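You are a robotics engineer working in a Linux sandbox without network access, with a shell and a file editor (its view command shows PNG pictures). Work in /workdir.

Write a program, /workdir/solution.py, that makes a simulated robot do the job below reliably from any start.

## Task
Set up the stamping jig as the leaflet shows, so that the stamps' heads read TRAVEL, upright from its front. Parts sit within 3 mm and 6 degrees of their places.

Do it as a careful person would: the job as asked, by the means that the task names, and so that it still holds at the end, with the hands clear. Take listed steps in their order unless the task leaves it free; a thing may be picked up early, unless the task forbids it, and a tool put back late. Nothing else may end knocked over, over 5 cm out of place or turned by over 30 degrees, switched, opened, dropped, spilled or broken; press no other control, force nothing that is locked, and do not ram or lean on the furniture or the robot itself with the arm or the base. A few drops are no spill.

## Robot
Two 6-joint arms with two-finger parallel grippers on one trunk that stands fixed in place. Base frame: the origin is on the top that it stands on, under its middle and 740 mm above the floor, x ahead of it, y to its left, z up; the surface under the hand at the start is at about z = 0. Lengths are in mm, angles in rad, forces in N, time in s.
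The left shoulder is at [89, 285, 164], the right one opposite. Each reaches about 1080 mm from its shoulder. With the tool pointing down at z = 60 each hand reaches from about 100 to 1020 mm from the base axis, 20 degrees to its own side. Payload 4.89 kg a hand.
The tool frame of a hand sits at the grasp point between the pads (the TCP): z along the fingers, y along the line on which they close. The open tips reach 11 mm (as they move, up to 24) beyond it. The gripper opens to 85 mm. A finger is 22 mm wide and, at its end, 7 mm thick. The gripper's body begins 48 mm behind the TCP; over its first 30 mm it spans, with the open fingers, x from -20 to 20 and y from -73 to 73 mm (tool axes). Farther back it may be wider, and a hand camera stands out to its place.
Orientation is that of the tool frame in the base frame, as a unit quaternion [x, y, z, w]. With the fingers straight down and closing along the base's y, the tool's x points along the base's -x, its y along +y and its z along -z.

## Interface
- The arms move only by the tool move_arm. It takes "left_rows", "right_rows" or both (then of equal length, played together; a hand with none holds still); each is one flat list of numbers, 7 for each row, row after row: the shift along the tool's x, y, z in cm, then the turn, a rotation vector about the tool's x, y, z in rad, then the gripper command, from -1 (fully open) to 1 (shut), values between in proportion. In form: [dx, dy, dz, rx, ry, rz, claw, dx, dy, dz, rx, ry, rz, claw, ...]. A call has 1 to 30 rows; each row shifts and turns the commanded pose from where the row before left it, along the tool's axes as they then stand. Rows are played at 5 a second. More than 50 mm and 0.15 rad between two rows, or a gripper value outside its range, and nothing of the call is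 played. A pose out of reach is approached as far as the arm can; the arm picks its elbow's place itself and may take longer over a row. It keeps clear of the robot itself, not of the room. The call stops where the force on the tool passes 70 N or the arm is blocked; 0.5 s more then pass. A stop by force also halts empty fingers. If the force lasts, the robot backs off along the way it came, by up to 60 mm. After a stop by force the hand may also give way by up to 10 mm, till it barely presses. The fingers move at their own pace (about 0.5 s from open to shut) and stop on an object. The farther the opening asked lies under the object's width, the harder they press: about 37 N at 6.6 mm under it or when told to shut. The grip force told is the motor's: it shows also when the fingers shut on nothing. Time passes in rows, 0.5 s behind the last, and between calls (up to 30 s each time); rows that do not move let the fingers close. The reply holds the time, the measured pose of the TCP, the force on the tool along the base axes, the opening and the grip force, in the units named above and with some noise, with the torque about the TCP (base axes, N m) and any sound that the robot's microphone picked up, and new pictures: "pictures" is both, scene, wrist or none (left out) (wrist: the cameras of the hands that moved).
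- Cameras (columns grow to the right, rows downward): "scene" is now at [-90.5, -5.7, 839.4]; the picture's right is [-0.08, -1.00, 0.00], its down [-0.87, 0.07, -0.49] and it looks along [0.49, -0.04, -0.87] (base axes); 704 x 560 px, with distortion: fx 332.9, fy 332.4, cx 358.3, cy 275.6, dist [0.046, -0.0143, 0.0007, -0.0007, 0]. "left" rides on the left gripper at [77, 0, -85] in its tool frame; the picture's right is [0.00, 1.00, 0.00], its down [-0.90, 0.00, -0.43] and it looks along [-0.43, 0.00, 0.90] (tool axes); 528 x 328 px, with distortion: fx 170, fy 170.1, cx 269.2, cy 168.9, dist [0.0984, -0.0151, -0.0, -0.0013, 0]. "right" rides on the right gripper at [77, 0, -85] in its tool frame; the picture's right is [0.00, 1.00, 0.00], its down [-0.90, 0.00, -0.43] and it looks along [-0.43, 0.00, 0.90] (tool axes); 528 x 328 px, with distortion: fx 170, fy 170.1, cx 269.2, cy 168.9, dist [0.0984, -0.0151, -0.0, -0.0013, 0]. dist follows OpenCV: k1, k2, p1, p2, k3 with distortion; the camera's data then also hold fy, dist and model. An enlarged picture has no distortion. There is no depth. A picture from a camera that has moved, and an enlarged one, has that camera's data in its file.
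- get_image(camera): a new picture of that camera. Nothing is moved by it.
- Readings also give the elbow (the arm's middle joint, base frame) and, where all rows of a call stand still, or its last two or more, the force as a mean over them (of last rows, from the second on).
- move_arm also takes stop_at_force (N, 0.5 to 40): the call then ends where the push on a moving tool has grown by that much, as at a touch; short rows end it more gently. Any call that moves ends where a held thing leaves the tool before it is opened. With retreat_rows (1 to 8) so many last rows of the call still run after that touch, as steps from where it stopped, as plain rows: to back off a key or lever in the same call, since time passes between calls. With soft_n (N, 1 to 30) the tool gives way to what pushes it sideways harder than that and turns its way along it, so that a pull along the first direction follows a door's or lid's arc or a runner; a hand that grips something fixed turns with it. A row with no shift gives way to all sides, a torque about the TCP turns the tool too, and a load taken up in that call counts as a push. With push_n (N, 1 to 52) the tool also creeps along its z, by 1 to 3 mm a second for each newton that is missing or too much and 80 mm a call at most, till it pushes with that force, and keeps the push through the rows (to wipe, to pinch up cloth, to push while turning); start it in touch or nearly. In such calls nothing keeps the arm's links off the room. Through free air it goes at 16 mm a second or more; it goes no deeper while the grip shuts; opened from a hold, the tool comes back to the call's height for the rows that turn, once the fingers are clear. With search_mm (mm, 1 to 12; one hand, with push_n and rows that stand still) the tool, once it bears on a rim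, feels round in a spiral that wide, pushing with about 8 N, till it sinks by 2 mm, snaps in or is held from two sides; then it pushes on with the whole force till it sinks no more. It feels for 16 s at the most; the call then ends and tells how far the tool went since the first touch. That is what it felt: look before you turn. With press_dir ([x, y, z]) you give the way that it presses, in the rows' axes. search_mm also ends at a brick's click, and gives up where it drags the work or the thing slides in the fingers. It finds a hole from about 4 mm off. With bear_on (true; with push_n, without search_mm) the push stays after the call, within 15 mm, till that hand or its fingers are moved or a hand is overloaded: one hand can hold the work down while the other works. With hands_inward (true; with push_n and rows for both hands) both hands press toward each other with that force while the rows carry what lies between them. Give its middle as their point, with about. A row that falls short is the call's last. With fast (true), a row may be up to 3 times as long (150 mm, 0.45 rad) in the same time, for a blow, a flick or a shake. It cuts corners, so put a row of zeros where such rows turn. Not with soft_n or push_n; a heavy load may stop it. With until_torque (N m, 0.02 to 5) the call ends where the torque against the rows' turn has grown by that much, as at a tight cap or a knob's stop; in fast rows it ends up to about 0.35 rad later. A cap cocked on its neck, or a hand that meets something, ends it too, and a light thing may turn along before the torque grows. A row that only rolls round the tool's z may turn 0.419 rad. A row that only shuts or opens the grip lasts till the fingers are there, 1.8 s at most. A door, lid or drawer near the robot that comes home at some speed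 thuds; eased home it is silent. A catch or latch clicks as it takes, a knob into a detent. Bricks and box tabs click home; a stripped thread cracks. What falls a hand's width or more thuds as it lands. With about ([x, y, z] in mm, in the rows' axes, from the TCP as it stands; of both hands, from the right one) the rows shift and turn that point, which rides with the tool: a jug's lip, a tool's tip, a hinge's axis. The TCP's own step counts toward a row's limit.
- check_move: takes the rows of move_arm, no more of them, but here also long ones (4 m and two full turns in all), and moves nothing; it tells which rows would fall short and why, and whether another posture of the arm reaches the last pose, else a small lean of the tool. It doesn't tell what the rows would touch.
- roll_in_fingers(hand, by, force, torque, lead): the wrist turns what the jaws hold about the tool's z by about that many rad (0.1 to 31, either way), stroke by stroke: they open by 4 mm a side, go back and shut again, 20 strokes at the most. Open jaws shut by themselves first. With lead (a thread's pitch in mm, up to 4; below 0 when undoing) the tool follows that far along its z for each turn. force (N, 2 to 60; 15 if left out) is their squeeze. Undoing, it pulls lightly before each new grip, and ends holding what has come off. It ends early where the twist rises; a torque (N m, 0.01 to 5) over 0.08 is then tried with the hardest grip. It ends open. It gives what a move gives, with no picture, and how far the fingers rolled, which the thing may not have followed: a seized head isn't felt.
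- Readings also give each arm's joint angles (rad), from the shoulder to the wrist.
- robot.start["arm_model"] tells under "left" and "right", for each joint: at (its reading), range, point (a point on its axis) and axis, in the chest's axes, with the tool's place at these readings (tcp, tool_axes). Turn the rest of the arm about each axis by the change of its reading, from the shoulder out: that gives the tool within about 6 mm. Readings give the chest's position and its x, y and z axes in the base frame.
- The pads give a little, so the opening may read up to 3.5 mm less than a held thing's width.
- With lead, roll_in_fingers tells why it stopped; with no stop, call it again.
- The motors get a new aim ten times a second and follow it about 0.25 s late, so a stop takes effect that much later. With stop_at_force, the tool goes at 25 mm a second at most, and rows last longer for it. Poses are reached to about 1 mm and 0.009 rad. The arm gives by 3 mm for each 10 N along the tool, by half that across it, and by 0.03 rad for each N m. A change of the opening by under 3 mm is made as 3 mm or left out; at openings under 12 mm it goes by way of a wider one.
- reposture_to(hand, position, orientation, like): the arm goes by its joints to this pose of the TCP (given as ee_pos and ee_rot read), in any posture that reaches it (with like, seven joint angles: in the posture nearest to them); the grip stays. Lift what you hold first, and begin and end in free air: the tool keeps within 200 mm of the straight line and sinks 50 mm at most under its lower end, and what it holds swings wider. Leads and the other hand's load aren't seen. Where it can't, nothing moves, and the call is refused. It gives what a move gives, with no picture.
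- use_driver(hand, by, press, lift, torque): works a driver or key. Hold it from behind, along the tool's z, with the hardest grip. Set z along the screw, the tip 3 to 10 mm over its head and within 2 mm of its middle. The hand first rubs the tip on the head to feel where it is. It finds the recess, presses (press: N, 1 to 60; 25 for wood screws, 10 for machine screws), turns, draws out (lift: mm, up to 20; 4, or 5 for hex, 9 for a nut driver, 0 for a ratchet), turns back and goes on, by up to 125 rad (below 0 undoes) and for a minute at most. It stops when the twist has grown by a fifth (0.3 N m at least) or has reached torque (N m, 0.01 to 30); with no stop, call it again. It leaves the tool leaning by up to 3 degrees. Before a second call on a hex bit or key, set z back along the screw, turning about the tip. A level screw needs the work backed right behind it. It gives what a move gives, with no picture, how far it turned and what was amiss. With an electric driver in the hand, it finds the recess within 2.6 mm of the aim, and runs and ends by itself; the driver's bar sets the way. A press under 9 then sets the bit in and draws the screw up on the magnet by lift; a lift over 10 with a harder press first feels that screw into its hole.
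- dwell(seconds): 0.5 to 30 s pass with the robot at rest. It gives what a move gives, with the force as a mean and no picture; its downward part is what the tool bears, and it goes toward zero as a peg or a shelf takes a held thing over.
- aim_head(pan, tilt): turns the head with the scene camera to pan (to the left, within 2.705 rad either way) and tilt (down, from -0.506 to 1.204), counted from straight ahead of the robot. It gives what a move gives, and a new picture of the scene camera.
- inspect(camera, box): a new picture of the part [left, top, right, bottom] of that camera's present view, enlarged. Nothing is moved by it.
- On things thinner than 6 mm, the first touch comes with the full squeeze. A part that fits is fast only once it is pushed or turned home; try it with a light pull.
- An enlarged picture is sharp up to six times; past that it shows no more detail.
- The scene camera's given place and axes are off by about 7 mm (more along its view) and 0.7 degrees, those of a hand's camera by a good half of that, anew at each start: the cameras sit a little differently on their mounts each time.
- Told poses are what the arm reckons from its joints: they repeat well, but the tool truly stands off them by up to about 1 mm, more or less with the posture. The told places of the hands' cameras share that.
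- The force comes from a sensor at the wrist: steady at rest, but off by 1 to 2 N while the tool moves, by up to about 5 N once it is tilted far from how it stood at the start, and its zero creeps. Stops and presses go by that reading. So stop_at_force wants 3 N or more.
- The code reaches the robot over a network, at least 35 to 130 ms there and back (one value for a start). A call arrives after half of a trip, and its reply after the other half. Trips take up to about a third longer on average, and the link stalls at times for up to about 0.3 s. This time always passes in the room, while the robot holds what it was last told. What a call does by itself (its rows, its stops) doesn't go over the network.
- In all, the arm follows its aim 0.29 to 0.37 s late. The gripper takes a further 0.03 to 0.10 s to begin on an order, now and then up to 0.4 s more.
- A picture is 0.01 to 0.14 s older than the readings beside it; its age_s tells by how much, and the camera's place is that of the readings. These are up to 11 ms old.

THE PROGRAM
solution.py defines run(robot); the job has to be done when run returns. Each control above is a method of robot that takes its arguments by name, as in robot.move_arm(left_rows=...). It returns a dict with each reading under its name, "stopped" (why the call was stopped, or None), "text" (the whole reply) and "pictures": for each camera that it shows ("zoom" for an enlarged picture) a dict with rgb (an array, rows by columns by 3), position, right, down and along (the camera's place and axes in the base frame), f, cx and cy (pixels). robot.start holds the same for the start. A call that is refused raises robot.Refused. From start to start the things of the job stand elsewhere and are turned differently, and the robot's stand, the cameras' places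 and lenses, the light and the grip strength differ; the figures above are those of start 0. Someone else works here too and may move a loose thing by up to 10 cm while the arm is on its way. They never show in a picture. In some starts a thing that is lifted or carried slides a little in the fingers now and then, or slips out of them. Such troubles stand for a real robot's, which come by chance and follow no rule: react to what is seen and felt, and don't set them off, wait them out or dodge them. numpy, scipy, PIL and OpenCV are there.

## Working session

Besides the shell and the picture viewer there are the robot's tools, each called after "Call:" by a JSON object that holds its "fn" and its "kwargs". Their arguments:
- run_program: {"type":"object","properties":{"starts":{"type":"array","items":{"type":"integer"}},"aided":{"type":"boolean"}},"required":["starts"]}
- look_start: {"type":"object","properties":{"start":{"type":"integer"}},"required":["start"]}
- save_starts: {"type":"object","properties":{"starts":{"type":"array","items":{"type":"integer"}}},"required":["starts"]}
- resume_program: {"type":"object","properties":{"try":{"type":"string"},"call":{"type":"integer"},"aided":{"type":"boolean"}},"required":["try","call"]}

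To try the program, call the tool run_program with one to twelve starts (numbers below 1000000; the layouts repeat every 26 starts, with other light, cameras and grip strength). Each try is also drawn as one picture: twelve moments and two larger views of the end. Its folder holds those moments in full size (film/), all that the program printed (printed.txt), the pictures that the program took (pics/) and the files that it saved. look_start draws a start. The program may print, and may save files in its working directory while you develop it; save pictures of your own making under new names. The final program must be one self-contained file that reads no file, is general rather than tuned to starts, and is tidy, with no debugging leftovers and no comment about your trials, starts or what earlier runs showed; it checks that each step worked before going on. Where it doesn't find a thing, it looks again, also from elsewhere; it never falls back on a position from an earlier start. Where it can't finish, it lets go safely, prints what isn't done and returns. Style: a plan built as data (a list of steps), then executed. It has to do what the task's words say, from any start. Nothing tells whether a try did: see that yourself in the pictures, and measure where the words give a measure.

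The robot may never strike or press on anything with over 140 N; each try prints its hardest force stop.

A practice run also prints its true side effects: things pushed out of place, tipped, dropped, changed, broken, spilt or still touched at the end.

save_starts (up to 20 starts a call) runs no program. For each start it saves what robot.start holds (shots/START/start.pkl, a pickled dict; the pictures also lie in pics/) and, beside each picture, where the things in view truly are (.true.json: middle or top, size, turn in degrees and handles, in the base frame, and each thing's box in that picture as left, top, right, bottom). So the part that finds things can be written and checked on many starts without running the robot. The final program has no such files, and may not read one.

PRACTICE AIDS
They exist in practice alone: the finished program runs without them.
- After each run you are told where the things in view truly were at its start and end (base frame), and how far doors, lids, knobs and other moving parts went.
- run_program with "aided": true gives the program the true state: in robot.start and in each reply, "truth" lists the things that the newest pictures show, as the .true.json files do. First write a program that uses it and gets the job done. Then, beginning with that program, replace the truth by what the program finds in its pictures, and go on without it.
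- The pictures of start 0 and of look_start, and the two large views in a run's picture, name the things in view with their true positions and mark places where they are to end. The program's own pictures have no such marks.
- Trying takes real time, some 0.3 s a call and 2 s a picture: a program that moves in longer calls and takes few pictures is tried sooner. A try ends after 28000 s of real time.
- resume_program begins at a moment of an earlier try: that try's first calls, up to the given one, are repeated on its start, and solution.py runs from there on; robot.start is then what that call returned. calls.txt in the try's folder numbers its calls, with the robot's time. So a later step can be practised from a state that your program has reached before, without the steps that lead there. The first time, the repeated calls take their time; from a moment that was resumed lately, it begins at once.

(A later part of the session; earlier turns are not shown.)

```bash
cd /workdir && sed -n '/> install (stamp R/,$p' runs/026_start13/trace.txt | grep -v "set_opening\|> locate\|> choose_grasp\|choose_grasp  \|> find \|  find \|> standing_stray\|> look_again\|as much as" | cut -c1-170 | head -100
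```

```text
 202.4 > install (stamp R)
 202.4   > pick (stamp R, stamp12.0[289.5 319.5 4.0 | -179.8 -0.0 0.0](), )
 213.3     refine ((v55)) -> Fit[289.9 319.9 3.8 | -179.8 0.1 0.0] s=1.00 n=44 
 215.3     line_up () -> None [-0.1 -0.2 -0.3 -0.5 -0.8  2.4]
 217.7     sink (30.24, 4.00, 6) -> False [285.9 320.0 78.4 | -179.9 -0.0 -0.0] F=[-0.4 -0.2  0.6]
 220.8   > put (stamp R)
 224.8     STOPPED stopped in row 17 (right hand): the held thing left the tool; the commanded pose is now the measured one [249.8, 166.2, 183.2] [0.3, 0.5, -0.1] 0.0
 224.8     SOUND heard: thud
 224.8   ! put the right hand did not get there (stopped in row 17 (right hand): the held thing left the tool)
 224.8   > back_off (stamp R)
 228.4     > find_stray (stamp R)
 231.0         standing_stamp (v56, 80) -> None 
 231.0         standing_stamp (v57, 80) -> None 
 231.0         standing_stamp (v58, 80) -> None 
 231.0         standing_stamp (v59, 80) -> None 
 231.0       sight (v60, stamp, 190) -> ([409.9 61.6 14.0 | 45.0 0.0 0.0], [407.5 248.2 14.0 | 120.0 0.0 0.0], [416.6 271.4 14.0 | 0.0 0.0 0.0], [433.9 144.1 14.0 | 99.0 
 231.0       settle_on ((v61), stamp) -> Fit[388.4 59.5 39.3 | 53.1 17.9 2.9] s=0.26 n=131 
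 231.0       settle_on ((v62), stamp) -> Fit[419.7 251.3 -8.6 | -74.8 17.5 -2.7] s=0.49 n=136 
 231.0       settle_on ((v63), stamp) -> Fit[412.0 281.9 10.5 | -18.5 11.0 -3.7] s=0.25 n=64 
 231.0       settle_on ((v64), stamp) -> Fit[400.2 144.2 55.9 | 100.7 -27.0 -0.6] s=0.29 n=142 
 231.0       settle_on ((v65), stamp) -> Fit[415.1 212.8 31.9 | 110.5 -36.9 1.9] s=0.37 n=146 
 231.0       settle_on ((v66), stamp) -> Fit[381.8 138.5 23.3 | 91.1 -1.2 2.2] s=0.46 n=143 
 231.0       settle_on ((v67), stamp) -> Fit[411.5 187.8 -11.7 | 91.2 -1.4 4.8] s=0.51 n=143 
 231.0       settle_on ((v68), stamp) -> Fit[384.9 94.6 19.6 | -91.6 -1.8 -1.4] s=0.54 n=130 
 231.0       settle_on ((v69), stamp) -> Fit[209.0 39.3 8.0 | 33.1 19.9 1.1] s=0.57 n=119 
 231.0       settle_on ((v70), stamp) -> Fit[402.2 213.0 -0.9 | 91.9 -2.1 6.9] s=0.52 n=143 
 231.0       sight (v71, stamp rack, 190) -> ([250.8 231.3 0.0 | 135.0 0.0 0.0]) 
 231.0       read_stamps (v72, 90, 70) -> {} 
 243.5         standing_stamp (v73, 80) -> None 
 243.5         standing_stamp (v74, 80) -> None 
 243.5         standing_stamp (v75, 80) -> None 
 243.5         standing_stamp (v76, 80) -> None 
 243.5         standing_stamp (v77, 80) -> None 
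 243.5         standing_stamp (v78, 80) -> None 
 243.5         standing_stamp (v79, 80) -> None 
 243.5         standing_stamp (v80, 80) -> None 
 243.5         standing_stamp (v81, 80) -> None 
 243.5       sight (v82, stamp, 290) -> ([230.0 274.5 14.0 | 90.0 0.0 0.0], [230.0 310.5 14.0 | 90.0 0.0 0.0], [230.0 349.5 14.0 | 90.0 0.0 0.0], [237.2 222.8 14.0 | 108.
 243.5       settle_on ((v83), stamp) -> Fit[230.0 260.4 42.8 | 89.3 43.3 -0.4] s=0.65 n=129 
 243.5       settle_on ((v84), stamp) -> Fit[230.1 308.9 40.5 | 91.3 -18.6 -1.7] s=0.71 n=126 
 243.5       settle_on ((v85), stamp) -> Fit[229.7 334.0 49.0 | 89.5 24.6 -1.5] s=0.68 n=130 
 243.5       settle_on ((v86), stamp) -> Fit[238.2 217.3 63.5 | 110.7 4.8 -0.2] s=0.47 n=116 
 243.5       settle_on ((v87), stamp) -> Fit[272.8 375.8 15.5 | -2.5 -13.2 1.7] s=0.35 n=146 
 255.1         refine ((v84, v88)) -> Fit[230.2 309.0 40.2 | 91.1 -18.7 -1.9] s=0.39 n=298 
 255.1         refine ((v88)) -> Fit[230.2 309.4 40.3 | 91.0 -18.7 -1.8] s=0.14 n=147 
 255.1       sight (v89, stamp rack, 290) -> ([260.0 300.0 0.0 | 90.0 0.0 0.0], [258.5 379.5 0.0 | 90.0 0.0 0.0], [260.0 219.0 0.0 | 90.0 0.0 0.0]) 
 255.1       read_stamps (v90, 90, 70) -> {K:[229.6 319.1 4.0 | -89.6 -0.0 -0.0], A:[229.8 281.2 4.0 | 0.3 -0.0 -0.0], F:[229.9 246.5 4.0 | -89.8 0.0 -0.0], V:[289.7 281.
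 259.6         standing_stamp (v91, 80) -> None 
 259.6         standing_stamp (v92, 80) -> None 
 259.6         standing_stamp (v93, 80) -> None 
 259.6         standing_stamp (v94, 80) -> None 
 259.6         standing_stamp (v95, 80) -> None 
 259.6         standing_stamp (v96, 80) -> None 
 259.6         standing_stamp (v97, 80) -> None 
 259.6         standing_stamp (v98, 80) -> None 
 259.6         standing_stamp (v99, 80) -> None 
 259.6       sight (v100, stamp, 290) -> ([212.3 38.1 14.0 | 36.0 0.0 0.0], [245.5 195.3 14.0 | 108.0 0.0 0.0], [239.3 59.6 14.0 | 36.0 0.0 0.0], [237.9 223.5 14.0 | 102.
 259.6       settle_on ((v101), stamp) -> Fit[216.3 28.7 98.8 | 36.8 1.4 4.2] s=0.67 n=141 
 259.6       settle_on ((v102), stamp) -> Fit[248.2 205.9 -3.8 | 112.1 -24.6 -8.7] s=0.86 n=139 
 269.5         refine ((v102, v103)) -> Fit[247.6 198.0 15.6 | 111.8 -25.8 -15.3] s=0.85 n=293 
 269.5         refine ((v103)) -> Fit[247.6 198.0 15.6 | 111.8 -25.8 -15.3] s=0.91 n=151 
 269.5       look_again  -> stamp12.0[247.6 198.0 15.6 | 111.8 -25.8 -15.3](v102, v103) 
 269.5     find_stray  -> stamp12.0[247.6 198.0 15.6 | 111.8 -25.8 -15.3](v102, v103) 
 269.5   > pick (stamp R, stamp12.0[247.6 198.0 15.6 | 111.8 -25.8 -15.3](v102, v103), )
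 281.6       refine ((v102, v103, v104)) -> Fit[247.5 197.9 15.6 | 111.9 -26.2 -15.0] s=0.84 n=432 
 281.6       refine ((v104)) -> Fit[247.4 197.9 15.6 | 112.4 -26.1 -15.2] s=0.84 n=138 
 281.6     look_again  -> stamp12.0[247.5 197.9 15.6 | 111.9 -26.2 -15.0](v102, v103, v104) 
 285.6     line_up () -> None [-0.2 -0.3  0.5  2.1 -2.6 -1.2]
 289.0     sink (25.02, 2.00, 6) -> False [245.9 188.1 40.3 | -69.9 18.2 9.8] F=[ 0.8  0.6 -0.2]
 291.9   > lay_out (stamp R)
 291.9     > set_down (stamp R, <filter object at 0x7f2a38598610>)
 302.1         refine ((v106)) -> Fit[129.3 160.9 30.7 | -89.7 -0.8 -0.2] s=0.84 n=86 
 302.1       measure_grip () -> None [-1.4 -0.2 -26.1 | -179.7 -9.2 -0.1]
 309.0       line_up () -> None [-0.4  0.4 -0.2  2.3 -0.5 -4.9]
 311.5       sink (18, 1.50, 4) -> True [130.2 156.7 26.8 | 89.9 -9.3 -0.1] F=[0.2 0.5 0.4]
 311.5       > let_go (stamp R, 10)
 319.7     sight (v107, stamp, 190) -> ([-8.5 41.0 14.0 | 12.0 0.0 0.0], [15.2 36.7 14.0 | 165.0 0.0 0.0], [127.2 155.2 14.0 | 87.0 0.0 0.0]) 
 319.7     settle_on ((v108), stamp) -> Fit[2.0 46.6 33.6 | 20.1 -23.4 -3.1] s=0.41 n=112 
 319.7     settle_on ((v109), stamp) -> Fit[7.6 31.0 10.9 | 159.2 27.5 -2.9] s=0.32 n=130 
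 319.7     settle_on ((v110), stamp) -> Fit[130.3 157.8 -3.4 | 86.8 20.5 -0.4] s=0.78 n=144 
 319.7   locate  -> stamp12.0[130.3 157.8 -3.4 | 86.8 20.5 -0.4](v110) 
 319.7   > pick (stamp R, stamp12.0[130.3 157.8 -3.4 | 86.8 20.5 -0.4](v110), )
 330.5   ! pick the right hand did not get there (out of reach)
 330.5   > back_off (stamp R)
 335.2     > find_stray (stamp R)
 338.7         standing_stamp (v111, 80) -> None 
 338.7         standing_stamp (v112, 80) -> None 
 338.7         standing_stamp (v113, 80) -> None 
 338.7         standing_stamp (v114, 80) -> None 
 338.7       sight (v115, stamp, 190) -> ([-8.5 41.0 14.0 | 12.0 0.0 0.0], [127.4 155.0 14.0 | 90.0 0.0 0.0], [15.6 38.1 14.0 | 165.0 0.0 0.0]) 
 338.7       settle_on ((v116), stamp) -> Fit[-1.8 46.0 16.8 | 19.5 19.0 0.8] s=0.39 n=139 
 338.7       settle_on ((v117), stamp) -> Fit[130.7 155.8 -6.8 | 91.6 -9.5 0.4] s=0.79 n=135 
 338.7       settle_on ((v118), stamp) -> Fit[17.0 38.8 44.2 | 170.9 -27.1 -5.0] s=0.25 n=146 
 345.7         refine ((v117, v119)) -> Fit[130.6 153.3 -0.8 | 91.0 -3.1 -2.1] s=0.51 n=279 
 345.7         refine ((v119)) -> Fit[130.7 153.3 -0.8 | 90.9 -3.1 -2.1] s=0.63 n=134 
 345.7       look_again  -> stamp12.0[130.6 153.3 -0.8 | 91.0 -3.1 -2.1](v117, v119) 
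 345.7     find_stray  -> stamp12.0[130.6 153.3 -0.8 | 91.0 -3.1 -2.1](v117, v119) 
 345.7   > pick (stamp R, stamp12.0[130.6 153.3 -0.8 | 91.0 -3.1 -2.1](v117, v119), )
 356.8       refine ((v117, v119, v120)) -> Fit[131.1 153.7 -2.3 | 91.1 -4.0 -3.4] s=0.54 n=408 
 356.8       refine ((v120)) -> Fit[131.1 153.6 -2.3 | 91.1 -4.0 -3.4] s=0.60 n=128 
```

```bash
cd /workdir && cat dev/lv.py; cat dev/t20.py | head -40; cat dev/p3_fit.py
```

```text
import sys,pickle,cv2,numpy as np,math
sys.path.insert(0,'/workdir/dev')
import core as S
from dbg import *
def load(run):
    L=pickle.load(open(f'/workdir/runs/{run}/views.pkl','rb'))
    return L
def view(L,i):
    d=L[i]; h=FakeHand(); h.mount=d['mount'];h.mount_error=d['mount_error'].copy();h.tool=d['tool'];h.opening=d['opening'];h.side=d['side']
    p=dict(d['picture'],rgb=cv2.imdecode(d['picture']['rgb'],1))
    v=S.View(p,h); v.raw=p['rgb']; v.label=d['label']; return v
def tag(im,t):
    im=np.ascontiguousarray(im); cv2.putText(im,t,(5,18),0,0.6,(255,255,0),2); return im
if __name__=='__main__':
    import glob
    run=glob.glob('/workdir/runs/%s*'%sys.argv[1])[0].split('/')[-1]
    L=load(run); cols=int(sys.argv[2])
    save([tag(view(L,int(i)).raw.copy(),i) for i in sys.argv[3:]],cols=cols)
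import sys,time; sys.path.insert(0,'/workdir/dev')
from lv import *
from scipy.spatial.transform import Rotation
def fm(m): return '[%.1f %.1f %.1f | %.1f %.1f %.1f]'%(*m[:3,3],*Rotation.from_matrix(m[:3,:3]).as_euler('ZYX',degrees=True))
def P(x,y,z,yaw): return S.flat(x,y,z,math.radians(yaw))
if __name__=='__main__':
  for run,ids,g in [('014_start12',(37,38),P(331.4,-265.1,10,75)),('014_start12',(44,45),P(335.7,-267.9,10,75)),('014_start12',(48,49),P(334.1,-263.5,10,75)),
    ('014_start5',(69,70),P(333.3,-289.7,10,117)),('014_start5',(74,75),P(362,-250,10,105)),('014_start5',(77,78),P(366.1,-263.1,10,105)),('014_start5',(88,89),P(369.3,-264.1,10,105)),('014_start5',(96,97),P(369.1,-260.1,10,105)),
    ('014_start5',(79,80),P(339.4,-173.5,10,108)),('016_start6',(26,27),P(303,-397,10,86)),('016_start6',(28,29),P(295,-397,10,86))]:
    L=load(run); V=[view(L,i) for i in ids]; out=''
    for k in (S.GUIDE,S.TIPPED_GUIDE):
        t=time.time(); f=S.settle_on(V,k,g); out+='  %s %.2f n%d %.1fs'%(fm(f.pose),f.score,f.count,time.time()-t)
    print(run[4:],ids,out)
  L=load('014_start24');V=[view(L,85),view(L,86)]
  f=S.settle_on(V,S.jig_kind(S.parts_in_order()),P(238.3,124.7,0,63));print(fm(f.pose),f.score)


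# ---------------------------------------------------------------- pictures

def camera_pose(picture):
    m = np.eye(4)
    m[:3] = np.column_stack([picture[key] for key in ("right", "down", "along", "position")])
    return m


def sample(image, pixels, border=cv2.BORDER_REPLICATE):
    """The image's values at an array (rows, columns, 2) of pixel places."""
    return cv2.remap(image, pixels.astype(np.float32), None, cv2.INTER_LINEAR, borderMode=border)


class View:
    """An enlarged picture of a hand camera, with the tool as it stood then."""

    def __init__(self, picture, hand):
        self.hand = hand
        self.told = camera_pose(picture)
        self.tool = self.told @ inverse(hand.mount)
        self.solids = gripper_solids(hand.opening)
        self.focal = picture["f"]
        self.centre = np.array([picture["cx"], picture["cy"]])
        self.image = cv2.GaussianBlur(picture["rgb"].astype(np.float32), (0, 0), 0.7)

    @property
    def camera(self):
        return self.told @ self.hand.mount_error

    def project(self, points):
        local = carry(inverse(self.camera), points)
        return local[..., :2] / np.maximum(local[..., 2:], 1.0) * self.focal + self.centre

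    def sees(self, points, margin=4):
        """Which points are inside the picture and not behind the gripper."""
        pixels = self.project(points)
        inside = ((pixels > margin) & (pixels < np.array(self.image.shape[1::-1]) - 1 - margin)).all(1)
        to_tool = inverse(self.tool)
        return inside & ~hidden(carry(to_tool, points), carry(to_tool, self.camera[:3, 3]), self.solids)

    def plane(self, frame, half_x, half_y, step):
        """The xy plane of a frame as a picture (x along the columns, y along the rows), and where it is seen."""
        x, y = np.meshgrid(np.arange(-half_x, half_x + step / 2, step), np.arange(-half_y, half_y + step / 2, step))
        points = carry(frame, np.stack([x, y, np.zeros_like(x)], -1))
        return sample(self.image, self.project(points)), self.sees(points.reshape(-1, 3), 1).reshape(x.shape)


# ---------------------------------------------------------------- fitting a shape to pictures

class Edges:
    """How the picture changes across each edge point of a shape that one view shows."""

    STEP = 0.5

    def __init__(self, view, shape, where, reach, covers=()):
        eye = view.camera[:3, 3]
        world = carry(where, shape.points)
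        seen = view.sees(world) & ~hidden(shape.points, carry(inverse(where), eye), shape.solids)
        for frame, solids in covers:
            seen &= ~hidden(carry(inverse(frame), world), carry(inverse(frame), eye), solids)
        self.view, self.points = view, shape.points[seen]
        if not seen.any():
            return
        world = world[seen]
        self.pixels = view.project(world)
        along = unit(view.project(world + 0.1 * shape.tangents[seen] @ where[:3, :3].T) - self.pixels)
        self.normals = along[:, ::-1] * (1, -1)
        self.scale = view.focal / carry(inverse(view.camera), world)[:, 2]
        span = math.ceil((reach * self.scale.max() + 4) / self.STEP)
        self.offsets = np.arange(-span, span + 1) * self.STEP
        across = self.pixels[:, None] + self.offsets[:, None] * self.normals[:, None]
        colour = np.mean([sample(view.image, across + k * along[:, None]) for k in (-1.5, 0, 1.5)], axis=0)
        self.slope = np.linalg.norm(np.gradient(colour, self.STEP, axis=1), axis=2)
        contrast = self.slope / (np.linalg.norm(colour, axis=2) + 60)
        self.strength = contrast ** 2 / (contrast ** 2 + 0.04 ** 2)

    def motion(self, where):
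        """Pixels that each point goes across its edge for a shift or turn of the thing, and of the camera."""
        to_camera = inverse(self.view.camera) @ where
        local = carry(to_camera, self.points)
        push = np.c_[self.normals, -(self.normals * local[:, :2]).sum(1) / local[:, 2]] * self.scale[:, None]
        own = push @ to_camera[:3, :3]
        return np.c_[own, np.cross(self.points, own)], -np.c_[push, np.cross(local, push)]

    def nearest(self, reach):
        """The offset in pixels of the likeliest edge near each point, and how clear that edge is."""
        window = np.maximum(reach * self.scale, 1.5)[:, None]
        slope = self.slope
        peak = (slope >= np.roll(slope, 1, 1)) & (slope > np.roll(slope, -1, 1)) & (np.abs(self.offsets) <= window)
        merit = peak * np.sqrt(slope) * self.strength * np.exp(-(self.offsets / window) ** 2)
        rows, best = np.arange(len(slope)), merit[:, 1:-1].argmax(1) + 1
        before, top, after = slope[rows, best - 1], slope[rows, best], slope[rows, best + 1]
        fine = np.clip(0.5 * (before - after) / np.minimum(before - 2 * top + after, -1e-6), -1, 1)
        return self.offsets[best] + fine * self.STEP, peak[rows, best] * self.strength[rows, best]


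def edges_in(views, shape, where, reach, covers):
    found = [Edges(view, shape, where, reach, covers) for view in views]
    return [edges for edges in found if len(edges.points)]


def search(views, shape, where, ranges, covers=()):
    """The pose on a grid round the given one at which the shape lies on the most edges.

    ranges maps an axis (0 to 2 shifts, 3 to 5 turns) to how far it is searched either way.
    """
    radius = np.linalg.norm(shape.points, axis=1).max()
    sizes = {axis: span * (radius if axis > 2 else 1) for axis, span in ranges.items()}
    spacing = max(0.6, (np.prod([2 * size for size in sizes.values()]) / 6000) ** (1 / len(sizes)))
    ticks = [np.linspace(-ranges[a], ranges[a], 2 * math.ceil(sizes[a] / spacing) + 1) if a in ranges else [0.0]
             for a in range(6)]
    grid = np.stack(np.meshgrid(*ticks), -1).reshape(-1, 6)
    merit = np.zeros(len(grid))
    for edges in edges_in(views, shape, where, 0.75 * sum(sizes.values()), covers):
        blur = max(0.35 * spacing * edges.scale.mean() / Edges.STEP, 1.0)
        strength = cv2.GaussianBlur(edges.strength.astype(np.float32), (0, 1), blur)
        columns = np.rint((edges.motion(where)[0] @ grid.T - edges.offsets[0]) / Edges.STEP).astype(int)
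        merit += np.take_along_axis(strength, np.clip(columns, 0, len(edges.offsets) - 1), 1).sum(0)
    best = grid[merit.argmax()]
    return where @ pose(best[:3], best[3:])


GOOD_FIT, SURE_FIT = 0.6, 0.85


@dataclass
class Fit:
    pose: np.ndarray
    score: float
    count: int


def refine(views, shape, where, slack, covers=(), mount=False, reaches=(2.0, 1.5, 1.0, 0.8, 0.6, 0.6, 0.6)):
    """Fits a shape's pose to the edges in the views, and with mount also the camera's place on its hand.

    slack tells how far the pose may be off along and about its own axes. The score is the
    share of the visible edge points that lie on a clear edge.
    """
    if not views:
        return Fit(where, 0.0, 0)
    hand, first = views[0].hand, where
    stiffness = 1 / np.r_[slack, [8.0] * 3 + [0.012] * 3 if mount else [1e-6] * 6] ** 2
    score, count = 0.0, 0
    for reach in reaches:
        found = edges_in(views, shape, where, reach, covers)
        if not found:
            break
        rates = np.vstack([np.hstack(edges.motion(where)) for edges in found])
        offsets, clear = np.hstack([edges.nearest(reach) for edges in found])
        scale = np.hstack([edges.scale for edges in found])
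        tolerance = np.maximum(0.35 * reach * scale, 0.6)
        strayed = np.r_[difference(first, where), difference(np.eye(4), hand.mount_error) * mount]
        step = np.zeros(12)
        for _ in range(4):
            weights = 0.25 * clear / (1 + ((offsets - rates @ step) / tolerance) ** 2)
            step = np.linalg.solve(rates.T * weights @ rates + np.diag(stiffness),
                                   rates.T @ (weights * offsets) - stiffness * strayed)
        where = where @ pose(step[:3], step[3:6])
        if mount:
            hand.mount_error = hand.mount_error @ pose(step[6:9], step[9:])
        on_edge = np.abs(offsets - rates @ step) < np.maximum(0.4 * scale, 1.0)
        score, count = float(np.mean(on_edge & (clear > 0.3))), len(offsets)
    return Fit(where, score, count)
```

```bash
cd /workdir && cat dev/p4_find.py; grep -v "set_opening\|as much as" runs/026_start21/trace.txt | head -52 | cut -c1-150
```

```text
def settle_on(views, kind, guess, covers=()):
    """The best fit of a thing that was sighted at about this pose, trying the ways it may lie."""
    best = Fit(guess, 0.0, 0)
    if not views:
        return best

    def fit_from(start):
        start = search(views, kind.shape, start, {0: 12, 1: 8, 5: max(0.07, 9 / kind.size[0])}, covers)
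        unrolled = (*kind.slack[:3], 1e-4, *kind.slack[4:])
        start = refine(views, kind.shape, start, unrolled, covers, reaches=(3, 3, 2, 2, 1.5, 1)).pose
        return refine(views, kind.shape, start, kind.slack, covers, reaches=(1.5, 1.2, 1, 0.8, 0.6, 0.6))

    eye, half = views[0].camera[:3, 3], kind.size[2] / 2
    for height, slope, roll in kind.rests:
        spot = on_ray(eye, carry(guess, (0, 0, 2 * half)), height + 2 * half)
        start = flat(*spot[:2], height + half, heading(guess)) @ pose(turn=(roll, slope, 0)) @ flat(0, 0, -half)
        best = max(best, fit_from(start), key=merit_of)
        if best.score > SURE_FIT:
            break
    for alias in kind.aliases * (best.score > 0.4):
        best = max(best, refine(views, kind.shape, best.pose @ alias, kind.slack, covers), key=merit_of)
    return best


def merit_of(fit):
    return fit.score * (fit.count > 50 and lean(fit.pose) < 0.85)


def learn_mount(hand, stations, poses, kind):
    """Finds where the camera truly sits, from one thing seen at several stations. Returns the thing's fit."""
    corners = box_corners(np.eye(4), kind.size)
    seen = [carry(inverse(views[0].camera) @ where, corners) for views, where in zip(stations, poses)]

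    def unpack(x):
        return pose(x[:3], x[3:6]), flat(x[6], x[7], 0, x[8])

    def misfit(x):
        error, where = unpack(x)
        gaps = [carry(inverse(views[0].told @ error) @ where, corners) - points for views, points in zip(stations, seen)]
        return np.r_[np.ravel(gaps), x[:3] / 8, x[3:6] / 0.01]

    start = np.r_[np.zeros(6), poses[0][:2, 3], heading(poses[0])]
    hand.mount_error, where = unpack(least_squares(misfit, start).x)
    return refine(sum(stations, []), kind.shape, where, LEVEL, mount=True)


# ---------------------------------------------------------------- finding things by colour

def tints(image, seen):
    """How much warmer, greener and lighter than the mat each pixel is."""
    red, green, blue = np.moveaxis(np.log(cv2.GaussianBlur(image, (0, 0), 0.7) + 8), 2, 0)
    tint = np.stack([red - blue, green - red, (red + green + blue) / 3], -1)
    mat = seen & (green - red > 0.08) & (green - blue > -0.03)
    return np.moveaxis(tint - (np.median(tint[mat], axis=0) if mat.sum() > 200 else (-0.1, 0.3, 3.9)), 2, 0)


def is_bare(view, frame, half_x, half_y):
    """Whether the view shows nothing but mat on a rectangle round the frame's origin."""
    image, seen = view.plane(frame, half_x, half_y, 4.0)
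    red, green, blue = np.moveaxis(np.log(cv2.blur(image, (3, 3)) + 8), 2, 0)
    return np.mean(seen & (green - red > 0.05) & (green - blue > -0.1)) > 0.99


def on_leaflet(tint, seen, step):
    """The area of the leaflet, whose drawings look like the parts: pale paper that is larger than the jig."""
    warm, green, light = tint
    paper = (seen & (light > 0.5) & (green < -0.17) & (warm > -0.1) & (warm < 0.5)).astype(np.uint8)
    paper = cv2.morphologyEx(paper, cv2.MORPH_OPEN, np.ones((3, 3)))
    paper = cv2.morphologyEx(paper, cv2.MORPH_CLOSE, np.ones((5, 5)))
    area = np.zeros_like(paper)
    for outline in cv2.findContours(paper, cv2.RETR_EXTERNAL, cv2.CHAIN_APPROX_SIMPLE)[0]:
        if cv2.contourArea(outline) * step ** 2 > 7000 and cv2.contourArea(cv2.convexHull(outline)) * step ** 2 > 16000:
            cv2.fillConvexPoly(area, cv2.convexHull(outline), 1)
    return area > 0


def sight(view, kind, centre, radius):
    """Poses, the likeliest first, at which a patch of the thing's colour has its outline."""
    step, (length, width, height) = 1.5, kind.size
    floor, count = kind.rests[0][0], 3 if length > 100 else 10
    radius = step * round(radius / step)
    image, seen = view.plane(flat(*centre, floor + height), radius, radius, step)
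    tint = tints(image, seen)
    layers = np.dstack([kind.colour(*tint) * seen * ~on_leaflet(tint, seen, step), seen]).astype(np.float32)
    middle, side = (len(image) - 1) / 2, len(image)

    def average(turned, long, wide, dx=0.0, dy=0.0):
        size = 2 * round(long / step / 2) + 1, 2 * round(wide / step / 2) + 1
        total = cv2.blur(turned, size, borderType=cv2.BORDER_CONSTANT)
        total = np.roll(total, (-round(dy / step), -round(dx / step)), (0, 1))
        return (total[..., 0] + 0.02) / (total[..., 1] + 0.08), total[..., 1]

    found = []
    for degrees in range(0, 180, 3):
        turn = cv2.getRotationMatrix2D((middle, middle), degrees, 1)
        turned = cv2.warpAffine(layers, turn, (side, side))
        inside, share = average(turned, length, width - 2)
        flanks = [average(turned, length, 10, dy=sign * (width / 2 + 6))[0] for sign in (-1, 1)]
        ends = [average(turned, 12, width, dx=sign * (length / 2 + 7))[0] for sign in (-1, 1)]
        merit = (inside - 0.35 * sum(flanks) - 0.15 * sum(ends)) * ramp(share, 0.3, 0.9)
        for _ in range(count):
            _, best, _, pixel = cv2.minMaxLoc(merit)
            spot = centre + (cv2.invertAffineTransform(turn) @ (*pixel, 1) - middle) * step
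            found.append((best, flat(*spot, floor, math.radians(degrees))))
            cv2.circle(merit, pixel, round(length / 2 / step), 0, -1)
    kept = []
    for merit, where in sorted(found, key=lambda item: -item[0]):
        if merit > 0.28 and all(np.linalg.norm(where[:2, 3] - other[:2, 3]) > min(50, length / 3) for other in kept):
            kept.append(where)
    return kept[:count]


def redness(view, jig, side):
    """How red the middle of one long side of the jig is; None if the view doesn't show it."""
    face = jig @ pose((0, side * JIG_SIZE[1] / 2, BASE_TOP / 2), (math.pi / 2, 0, 0))
    if side * carry(inverse(jig), view.camera[:3, 3])[1] < JIG_SIZE[1] / 2 + 25:
        return None
    image, seen = view.plane(face, 40, 3, 1.0)
    if seen.mean() < 0.25:
        return None
    return float(np.percentile(np.log((image[seen][:, 0] + 8) / (image[seen][:, 1] + 8)), 70))


def bevel_width(views, guide, side):
    """How wide the lit bevel under the slots looks on one face of the tipped guide. On its top it is wider."""
    patches = [view.plane(guide @ pose((slot_x(index), side * 10, 10), (math.pi / 2, 0, 0)), 4, 7, 0.1)
               for view in views for index in range(len(WORD))]
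    profiles = [image.mean((1, 2)) for image, seen in patches if seen.all()]
    if not profiles:
        return 0.0
    profile = np.mean(profiles, axis=0)
    around = max(np.median(profile[:20]), np.median(profile[-30:]))
    return 0.1 * float(np.sum(profile > (around + profile.max()) / 2))


# ---------------------------------------------------------------- reading the stamps

def draw_label(letter, half, step):
    """A stamp's head as View.plane shows it: a dark letter on a pale label with a dark rim."""
    fine, count = 8, round(2 * half / step) + 1
    axis = (np.arange(count * fine) - (count * fine - 1) / 2) * step / fine
    ink = np.zeros((len(axis), len(axis)), np.uint8)
    strokes = [np.rint((np.array(stroke) - axis[0]) * fine / step).astype(np.int32) for stroke in LETTER_STROKES[letter]]
    cv2.polylines(ink, strokes, False, 1, round(1.35 * fine / step))
    ink[np.abs(axis) > 3.7] = 0
    on_label = np.abs(axis) < LABEL_WIDTH / 2
    head = (np.outer(on_label, on_label) & (ink == 0)).astype(np.float32)
    return cv2.resize(cv2.GaussianBlur(head, (0, 0), 0.2 * fine / step), (count, count), interpolation=cv2.INTER_AREA)


LETTER_PATTERNS = {letter: draw_label(letter, 4.5, 0.25) for letter in LETTER_STROKES}
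ANY_HEAD = np.mean([np.rot90(draw_label(letter, 6, 0.5), k) for letter in LETTER_STROKES for k in range(4)], axis=0)


def read_letter(view, stamp):
    """The letter on a stamp's head and the stamp's pose turned so that it is upright, or None."""
    results = []
    for quarter in range(4):
        turned = stamp @ flat(0, 0, 0, quarter * math.pi / 2)
        patch = view.plane(turned @ flat(0, 0, STAMP_SIZE[2]), 5, 5, 0.25)[0].mean(2)
        results += [(cv2.matchTemplate(patch, pattern, cv2.TM_CCOEFF_NORMED).max(), letter, turned)
                    for letter, pattern in LETTER_PATTERNS.items()]
    best, second = sorted(results, key=lambda item: -item[0])[:2]
    return best[1:] if best[0] > 0.72 and best[0] - second[0] > 0.03 else None


def read_stamps(view, holder, half_x, half_y):
    """The letters and poses of the stamps that stand, about square to it, on the xy plane of a frame."""
    top = holder @ flat(0, 0, STAMP_SIZE[2])
    image = view.plane(top, half_x, half_y, 0.5)[0].min(2)
    match = cv2.matchTemplate(image, ANY_HEAD, cv2.TM_CCOEFF_NORMED)
    stamps = {}
    for _ in range(20):
        _, best, _, pixel = cv2.minMaxLoc(match)
        if best < 0.3:
            break
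        cv2.circle(match, pixel, 14, 0, -1)
        start = holder @ flat(*(np.array(pixel) * 0.5 + 6 - (half_x, half_y)), 0)
        fit = refine([view], LABEL, start, (2, 2, 0.01, 1e-4, 1e-4, 0.2), reaches=(1.2, 1, 0.8, 0.6, 0.6))
        reading = read_letter(view, fit.pose) if fit.score > 0.6 else None
        if reading:
            stamps.setdefault(*reading)
    return stamps


def standing_stamp(view, letter, middle, radius):
    """The pose of the stamp with this letter, if it stands, at any height and turn, near the sight of a point."""
    step, label, best, start = 0.5, draw_label(letter, 9, 0.5), 0.6, None
    for floor in range(0, 60, 11):
        frame = flat(*on_ray(view.camera[:3, 3], middle, floor + STAMP_SIZE[2]))
        image = view.plane(frame, radius, radius, step)[0].min(2)
        for degrees in range(0, 360, 8):
            pattern = cv2.warpAffine(label, cv2.getRotationMatrix2D((18, 18), -degrees, 1), label.shape)[7:-7, 7:-7]
            _, match, _, pixel = cv2.minMaxLoc(cv2.matchTemplate(image, pattern, cv2.TM_CCOEFF_NORMED))
            if match > best:
                spot = (np.array(pixel) + 11) * step - radius
                best, start = match, frame @ flat(*spot, -STAMP_SIZE[2], math.radians(degrees))
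    if start is None:
        return None
    fit = refine([view], LABEL, start, (5, 5, 5, 1e-4, 1e-4, 0.2), reaches=(1.2, 1, 0.8, 0.6, 0.6))
    reading = read_letter(view, fit.pose)
    return reading[1] if reading and reading[0] == letter else None
  15.2 > study_jig ()
  15.2   > locate ((jig), None)
  17.9     sight (v0, jig, 290) -> ([504.5 -4.5 0.0 | 90.0 0.0 0.0], [296.2 62.7 0.0 | 162.0 0.0 0.0]) 
  17.9     settle_on ((v1, v2), jig) -> Fit[510.7 -10.6 -1.9 | 96.1 -7.6 -1.6] s=0.35 n=280 
  17.9     settle_on ((v3, v4), jig) -> Fit[296.9 64.8 6.9 | 163.4 -0.0 -1.0] s=0.97 n=412 
  22.1     sight (v5, jig, 190) -> ([297.2 66.2 0.0 | 165.0 0.0 0.0]) 
  22.1     settle_on ((v6, v7), jig) -> Fit[297.5 64.8 7.2 | 163.4 -0.1 -0.5] s=0.98 n=339 
  22.1   locate  -> jig68.0[297.5 64.8 7.2 | 163.4 -0.1 -0.5](v6, v7) 
  27.8   sight (v8, jig, 190) -> ([276.8 68.8 0.0 | 165.0 0.0 0.0]) 
  27.8   settle_on ((v9, v10), jig) -> Fit[270.4 73.1 4.4 | 163.4 0.1 -0.2] s=0.63 n=355 
  33.0   sight (v11, jig, 190) -> ([297.0 63.4 0.0 | 162.0 0.0 0.0], [206.7 91.2 0.0 | 162.0 0.0 0.0]) 
  33.0   settle_on ((v12, v13), jig) -> Fit[297.7 64.2 6.2 | 163.4 0.4 0.3] s=0.98 n=376 
  38.1   sight (v14, jig, 190) -> ([277.5 71.3 0.0 | 162.0 0.0 0.0]) 
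  38.1   settle_on ((v15, v16), jig) -> Fit[286.7 67.3 6.4 | 163.4 0.0 -0.4] s=0.66 n=357 
  43.4   sight (v17, jig, 190) -> ([296.0 65.3 0.0 | 162.0 0.0 0.0], [205.7 93.1 0.0 | 162.0 0.0 0.0]) 
  43.4   settle_on ((v18, v19), jig) -> Fit[300.7 64.5 7.0 | 163.4 0.6 -0.2] s=0.95 n=373 
  43.4     refine ((v9, v10, v12, v13, v15, v16, v18, v19)) -> Fit[288.7 67.3 0.0 | 164.9 0.0 -0.0] s=0.64 n=1470 
  43.4   learn_mount  -> Fit[288.7 67.3 0.0 | 164.9 0.0 -0.0] s=0.64 n=1470 [-8.0170e-01 -2.0008e+00  5.1203e+00 -7.0000e-04  9.9000e-03 -2.3800e-02]
  43.4   refine ((v9, v10)) -> Fit[288.9 67.2 -0.0 | 165.0 0.0 -0.0] s=0.66 n=358 
  43.4   refine ((v12, v13)) -> Fit[288.7 67.3 -0.0 | 164.9 0.0 -0.0] s=0.61 n=383 
  43.4   refine ((v15, v16)) -> Fit[288.7 67.2 0.0 | 164.9 0.0 -0.0] s=0.67 n=360 
  43.4   refine ((v18, v19)) -> Fit[287.9 67.5 0.0 | 164.9 -0.0 -0.0] s=0.63 n=369 
  43.4   > locate ((jig), [297.5 64.8 7.2 | 163.4 -0.1 -0.5])
  46.9     sight (v20, jig, 190) -> ([296.4 66.7 0.0 | 165.0 0.0 0.0]) 
  46.9     settle_on ((v21, v22), jig) -> Fit[296.4 65.8 5.4 | 162.9 2.8 -0.1] s=0.68 n=343 
  46.9   locate  -> jig68.0[296.4 65.8 5.4 | 162.9 2.8 -0.1](v21, v22) 
  50.5   sight (v23, jig, 190) -> ([296.0 64.4 0.0 | 162.0 0.0 0.0], [205.5 91.7 0.0 | 165.0 0.0 0.0]) 
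  50.5   settle_on ((v24, v25), jig) -> Fit[300.4 64.5 6.8 | 163.4 0.5 -0.0] s=0.97 n=371 
  55.7   sight (v26, jig, 190) -> ([278.8 69.9 0.0 | 162.0 0.0 0.0]) 
  55.7   settle_on ((v27, v28), jig) -> Fit[286.8 67.5 6.3 | 163.3 0.2 -0.4] s=0.67 n=356 
  60.8   sight (v29, jig, 190) -> ([295.5 62.9 0.0 | 162.0 0.0 0.0], [204.8 88.8 0.0 | 165.0 0.0 0.0]) 
  60.8   settle_on ((v30, v31), jig) -> Fit[297.5 64.3 6.2 | 163.4 0.3 0.1] s=0.95 n=374 
  66.1   sight (v32, jig, 190) -> ([275.8 69.8 0.0 | 165.0 0.0 0.0]) 
  66.1   settle_on ((v33, v34), jig) -> Fit[283.4 69.0 4.4 | 163.4 0.0 -0.2] s=0.66 n=360 
  66.1     refine ((v24, v25, v27, v28, v30, v31, v33, v34)) -> Fit[291.7 66.5 0.0 | 164.1 0.0 -0.0] s=0.65 n=1472 
  66.1   learn_mount  -> Fit[291.7 66.5 0.0 | 164.1 0.0 -0.0] s=0.65 n=1472 [-3.9500e-01 -2.6609e+00  4.9920e+00 -2.6000e-03  6.0000e-03 -1.1800e-02]
  66.1   refine ((v24, v25)) -> Fit[291.6 66.5 0.0 | 164.1 -0.0 -0.0] s=0.64 n=371 
  66.1   refine ((v27, v28)) -> Fit[292.0 66.4 0.0 | 164.1 0.0 -0.0] s=0.63 n=357 
  66.1   refine ((v30, v31)) -> Fit[291.4 66.6 -0.0 | 164.2 0.0 -0.0] s=0.64 n=383 
  66.1   refine ((v33, v34)) -> Fit[291.6 66.5 -0.0 | 164.2 0.0 -0.0] s=0.68 n=361 
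  66.1   front_side ((v24, v25, v27, v28, v30, v31, v33, v34)) -> 1 ((-0.85, -0.82), (1.38, 1.43))
  66.1 > install (brass tag)
  66.1   > find (brass tag)
  66.1     > locate ((brass tag), None)
  72.6       sight (v35, brass tag, 290) -> ([289.8 -223.4 19.0 | 96.0 0.0 0.0], [298.2 -288.9 19.0 | 96.0 0.0 0.0], [280.5 -159.2 19.0 | 102.0 0.0 0.
  72.6       settle_on ((v36, v37), brass tag) -> Fit[290.1 -223.7 20.1 | 96.9 -0.1 0.3] s=0.99 n=223 
  77.8       sight (v38, brass tag, 190) -> ([291.4 -222.0 19.0 | 96.0 0.0 0.0]) 
  77.8       settle_on ((v39, v40), brass tag) -> Fit[291.9 -222.3 19.0 | 96.7 0.8 -0.9] s=1.00 n=226 
  77.8     locate  -> brass tag20.0[291.9 -222.3 19.0 | 96.7 0.8 -0.9](v39, v40) 
  77.8   find  -> brass tag20.0[291.9 -222.3 19.0 | 96.7 0.8 -0.9](v39, v40) 
  77.8   > choose_grasp (brass tag, brass tag20.0[291.9 -222.3 19.0 | 96.7 0.8 -0.9](v39, v40))
  77.8   choose_grasp  ->  
```

```bash
cd /workdir && python3 dev/lv.py 026_start21 3 8 14 11 && cp /tmp/a.png /tmp/b.png && python3 dev/lv.py 026_start13 4 56 60 102 106 110 117 119 120
```

```text
(no output)
```

View /tmp/b.png

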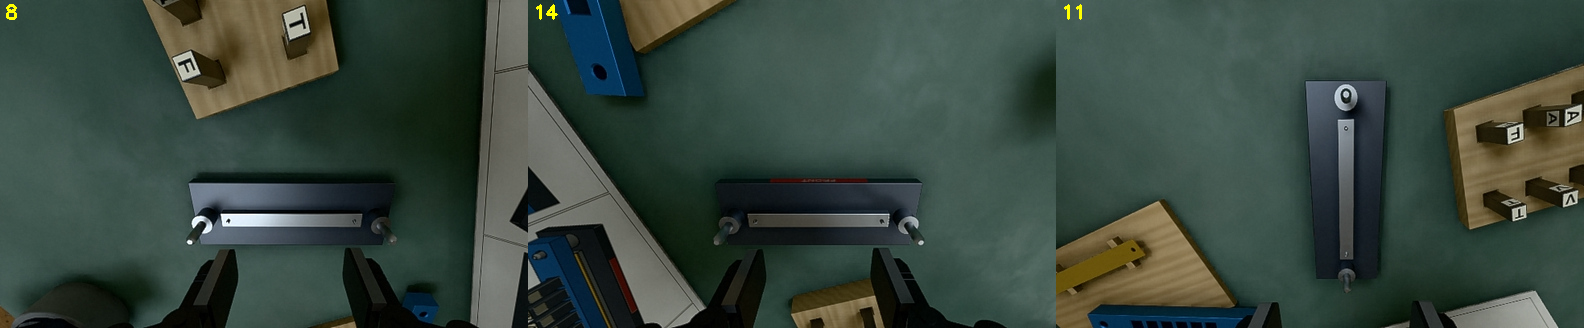

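View /tmp/a.png

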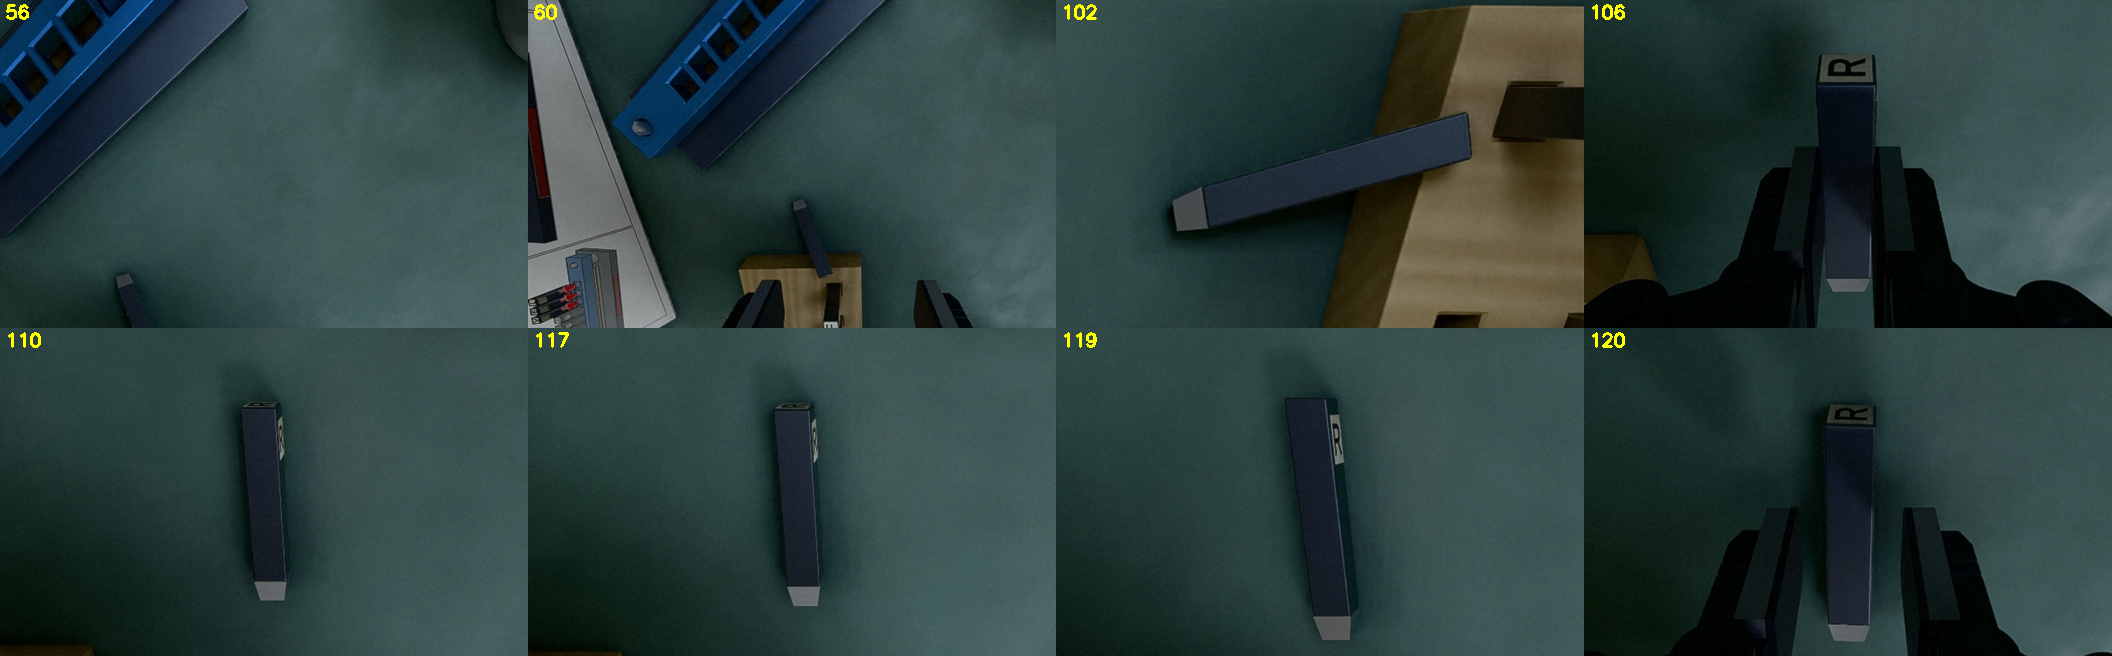

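```bash
cd /workdir && grep -l "LYING\|find_stray" runs/0*/trace.txt; cat dev/dbg.py | head -40; grep -n "sight (v.*, stamp, " runs/01[5-9]*/trace.txt | cut -c1-150 | head; ls dev
```

```text
runs/026_start13/trace.txt
runs/026_start23/trace.txt
import cv2,numpy as np,math,pickle
class FakeHand:
    def __init__(s): s.mount_error=np.eye(4);s.tool=np.eye(4);s.opening=85
def overlay(S,view,shape,where,covers=(),k=2):
    im=cv2.resize(np.clip(view.image,0,255).astype('u1'),None,fx=k,fy=k,interpolation=cv2.INTER_CUBIC)
    e=S.Edges(view,shape,where,1,covers)
    if len(e.points):
        off,cl=e.nearest(0.6)
        for p,o,c,s in zip(e.pixels,off,cl,e.scale):
            good=abs(o)<max(0.4*s,1) and c>0.3
            cv2.circle(im,(int((p[0]+.5)*k*16-8),int((p[1]+.5)*k*16-8)),20,(0,255,0) if good else (255,0,0),-1,cv2.LINE_AA,4)
    return im
def save(ims,f='/tmp/a.png',cols=2):
    h=max(i.shape[0] for i in ims);w=max(i.shape[1] for i in ims)
    W=np.zeros((h*((len(ims)+cols-1)//cols),w*cols,3),'u1')
    for j,i in enumerate(ims): W[j//cols*h:j//cols*h+i.shape[0],j%cols*w:j%cols*w+i.shape[1]]=i
    cv2.imwrite(f,W[...,::-1])
core.py
dbg.py
ed.py
exp1.py
exp2.py
exp3.py
exp4.py
lib0.py
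lv.py
p1_geometry.py
p2_things.py
p3_fit.py
p4_find.py
p5_hand.py
p6_job.py
rec.py
sumr.py
t20.py
t21.py
t22.py
v0.py
v1.py
v10.py
v11.py
v2.py
v3.py
v4.py
v5.py
v6.py
v7.py
v8.py
v9.py
```

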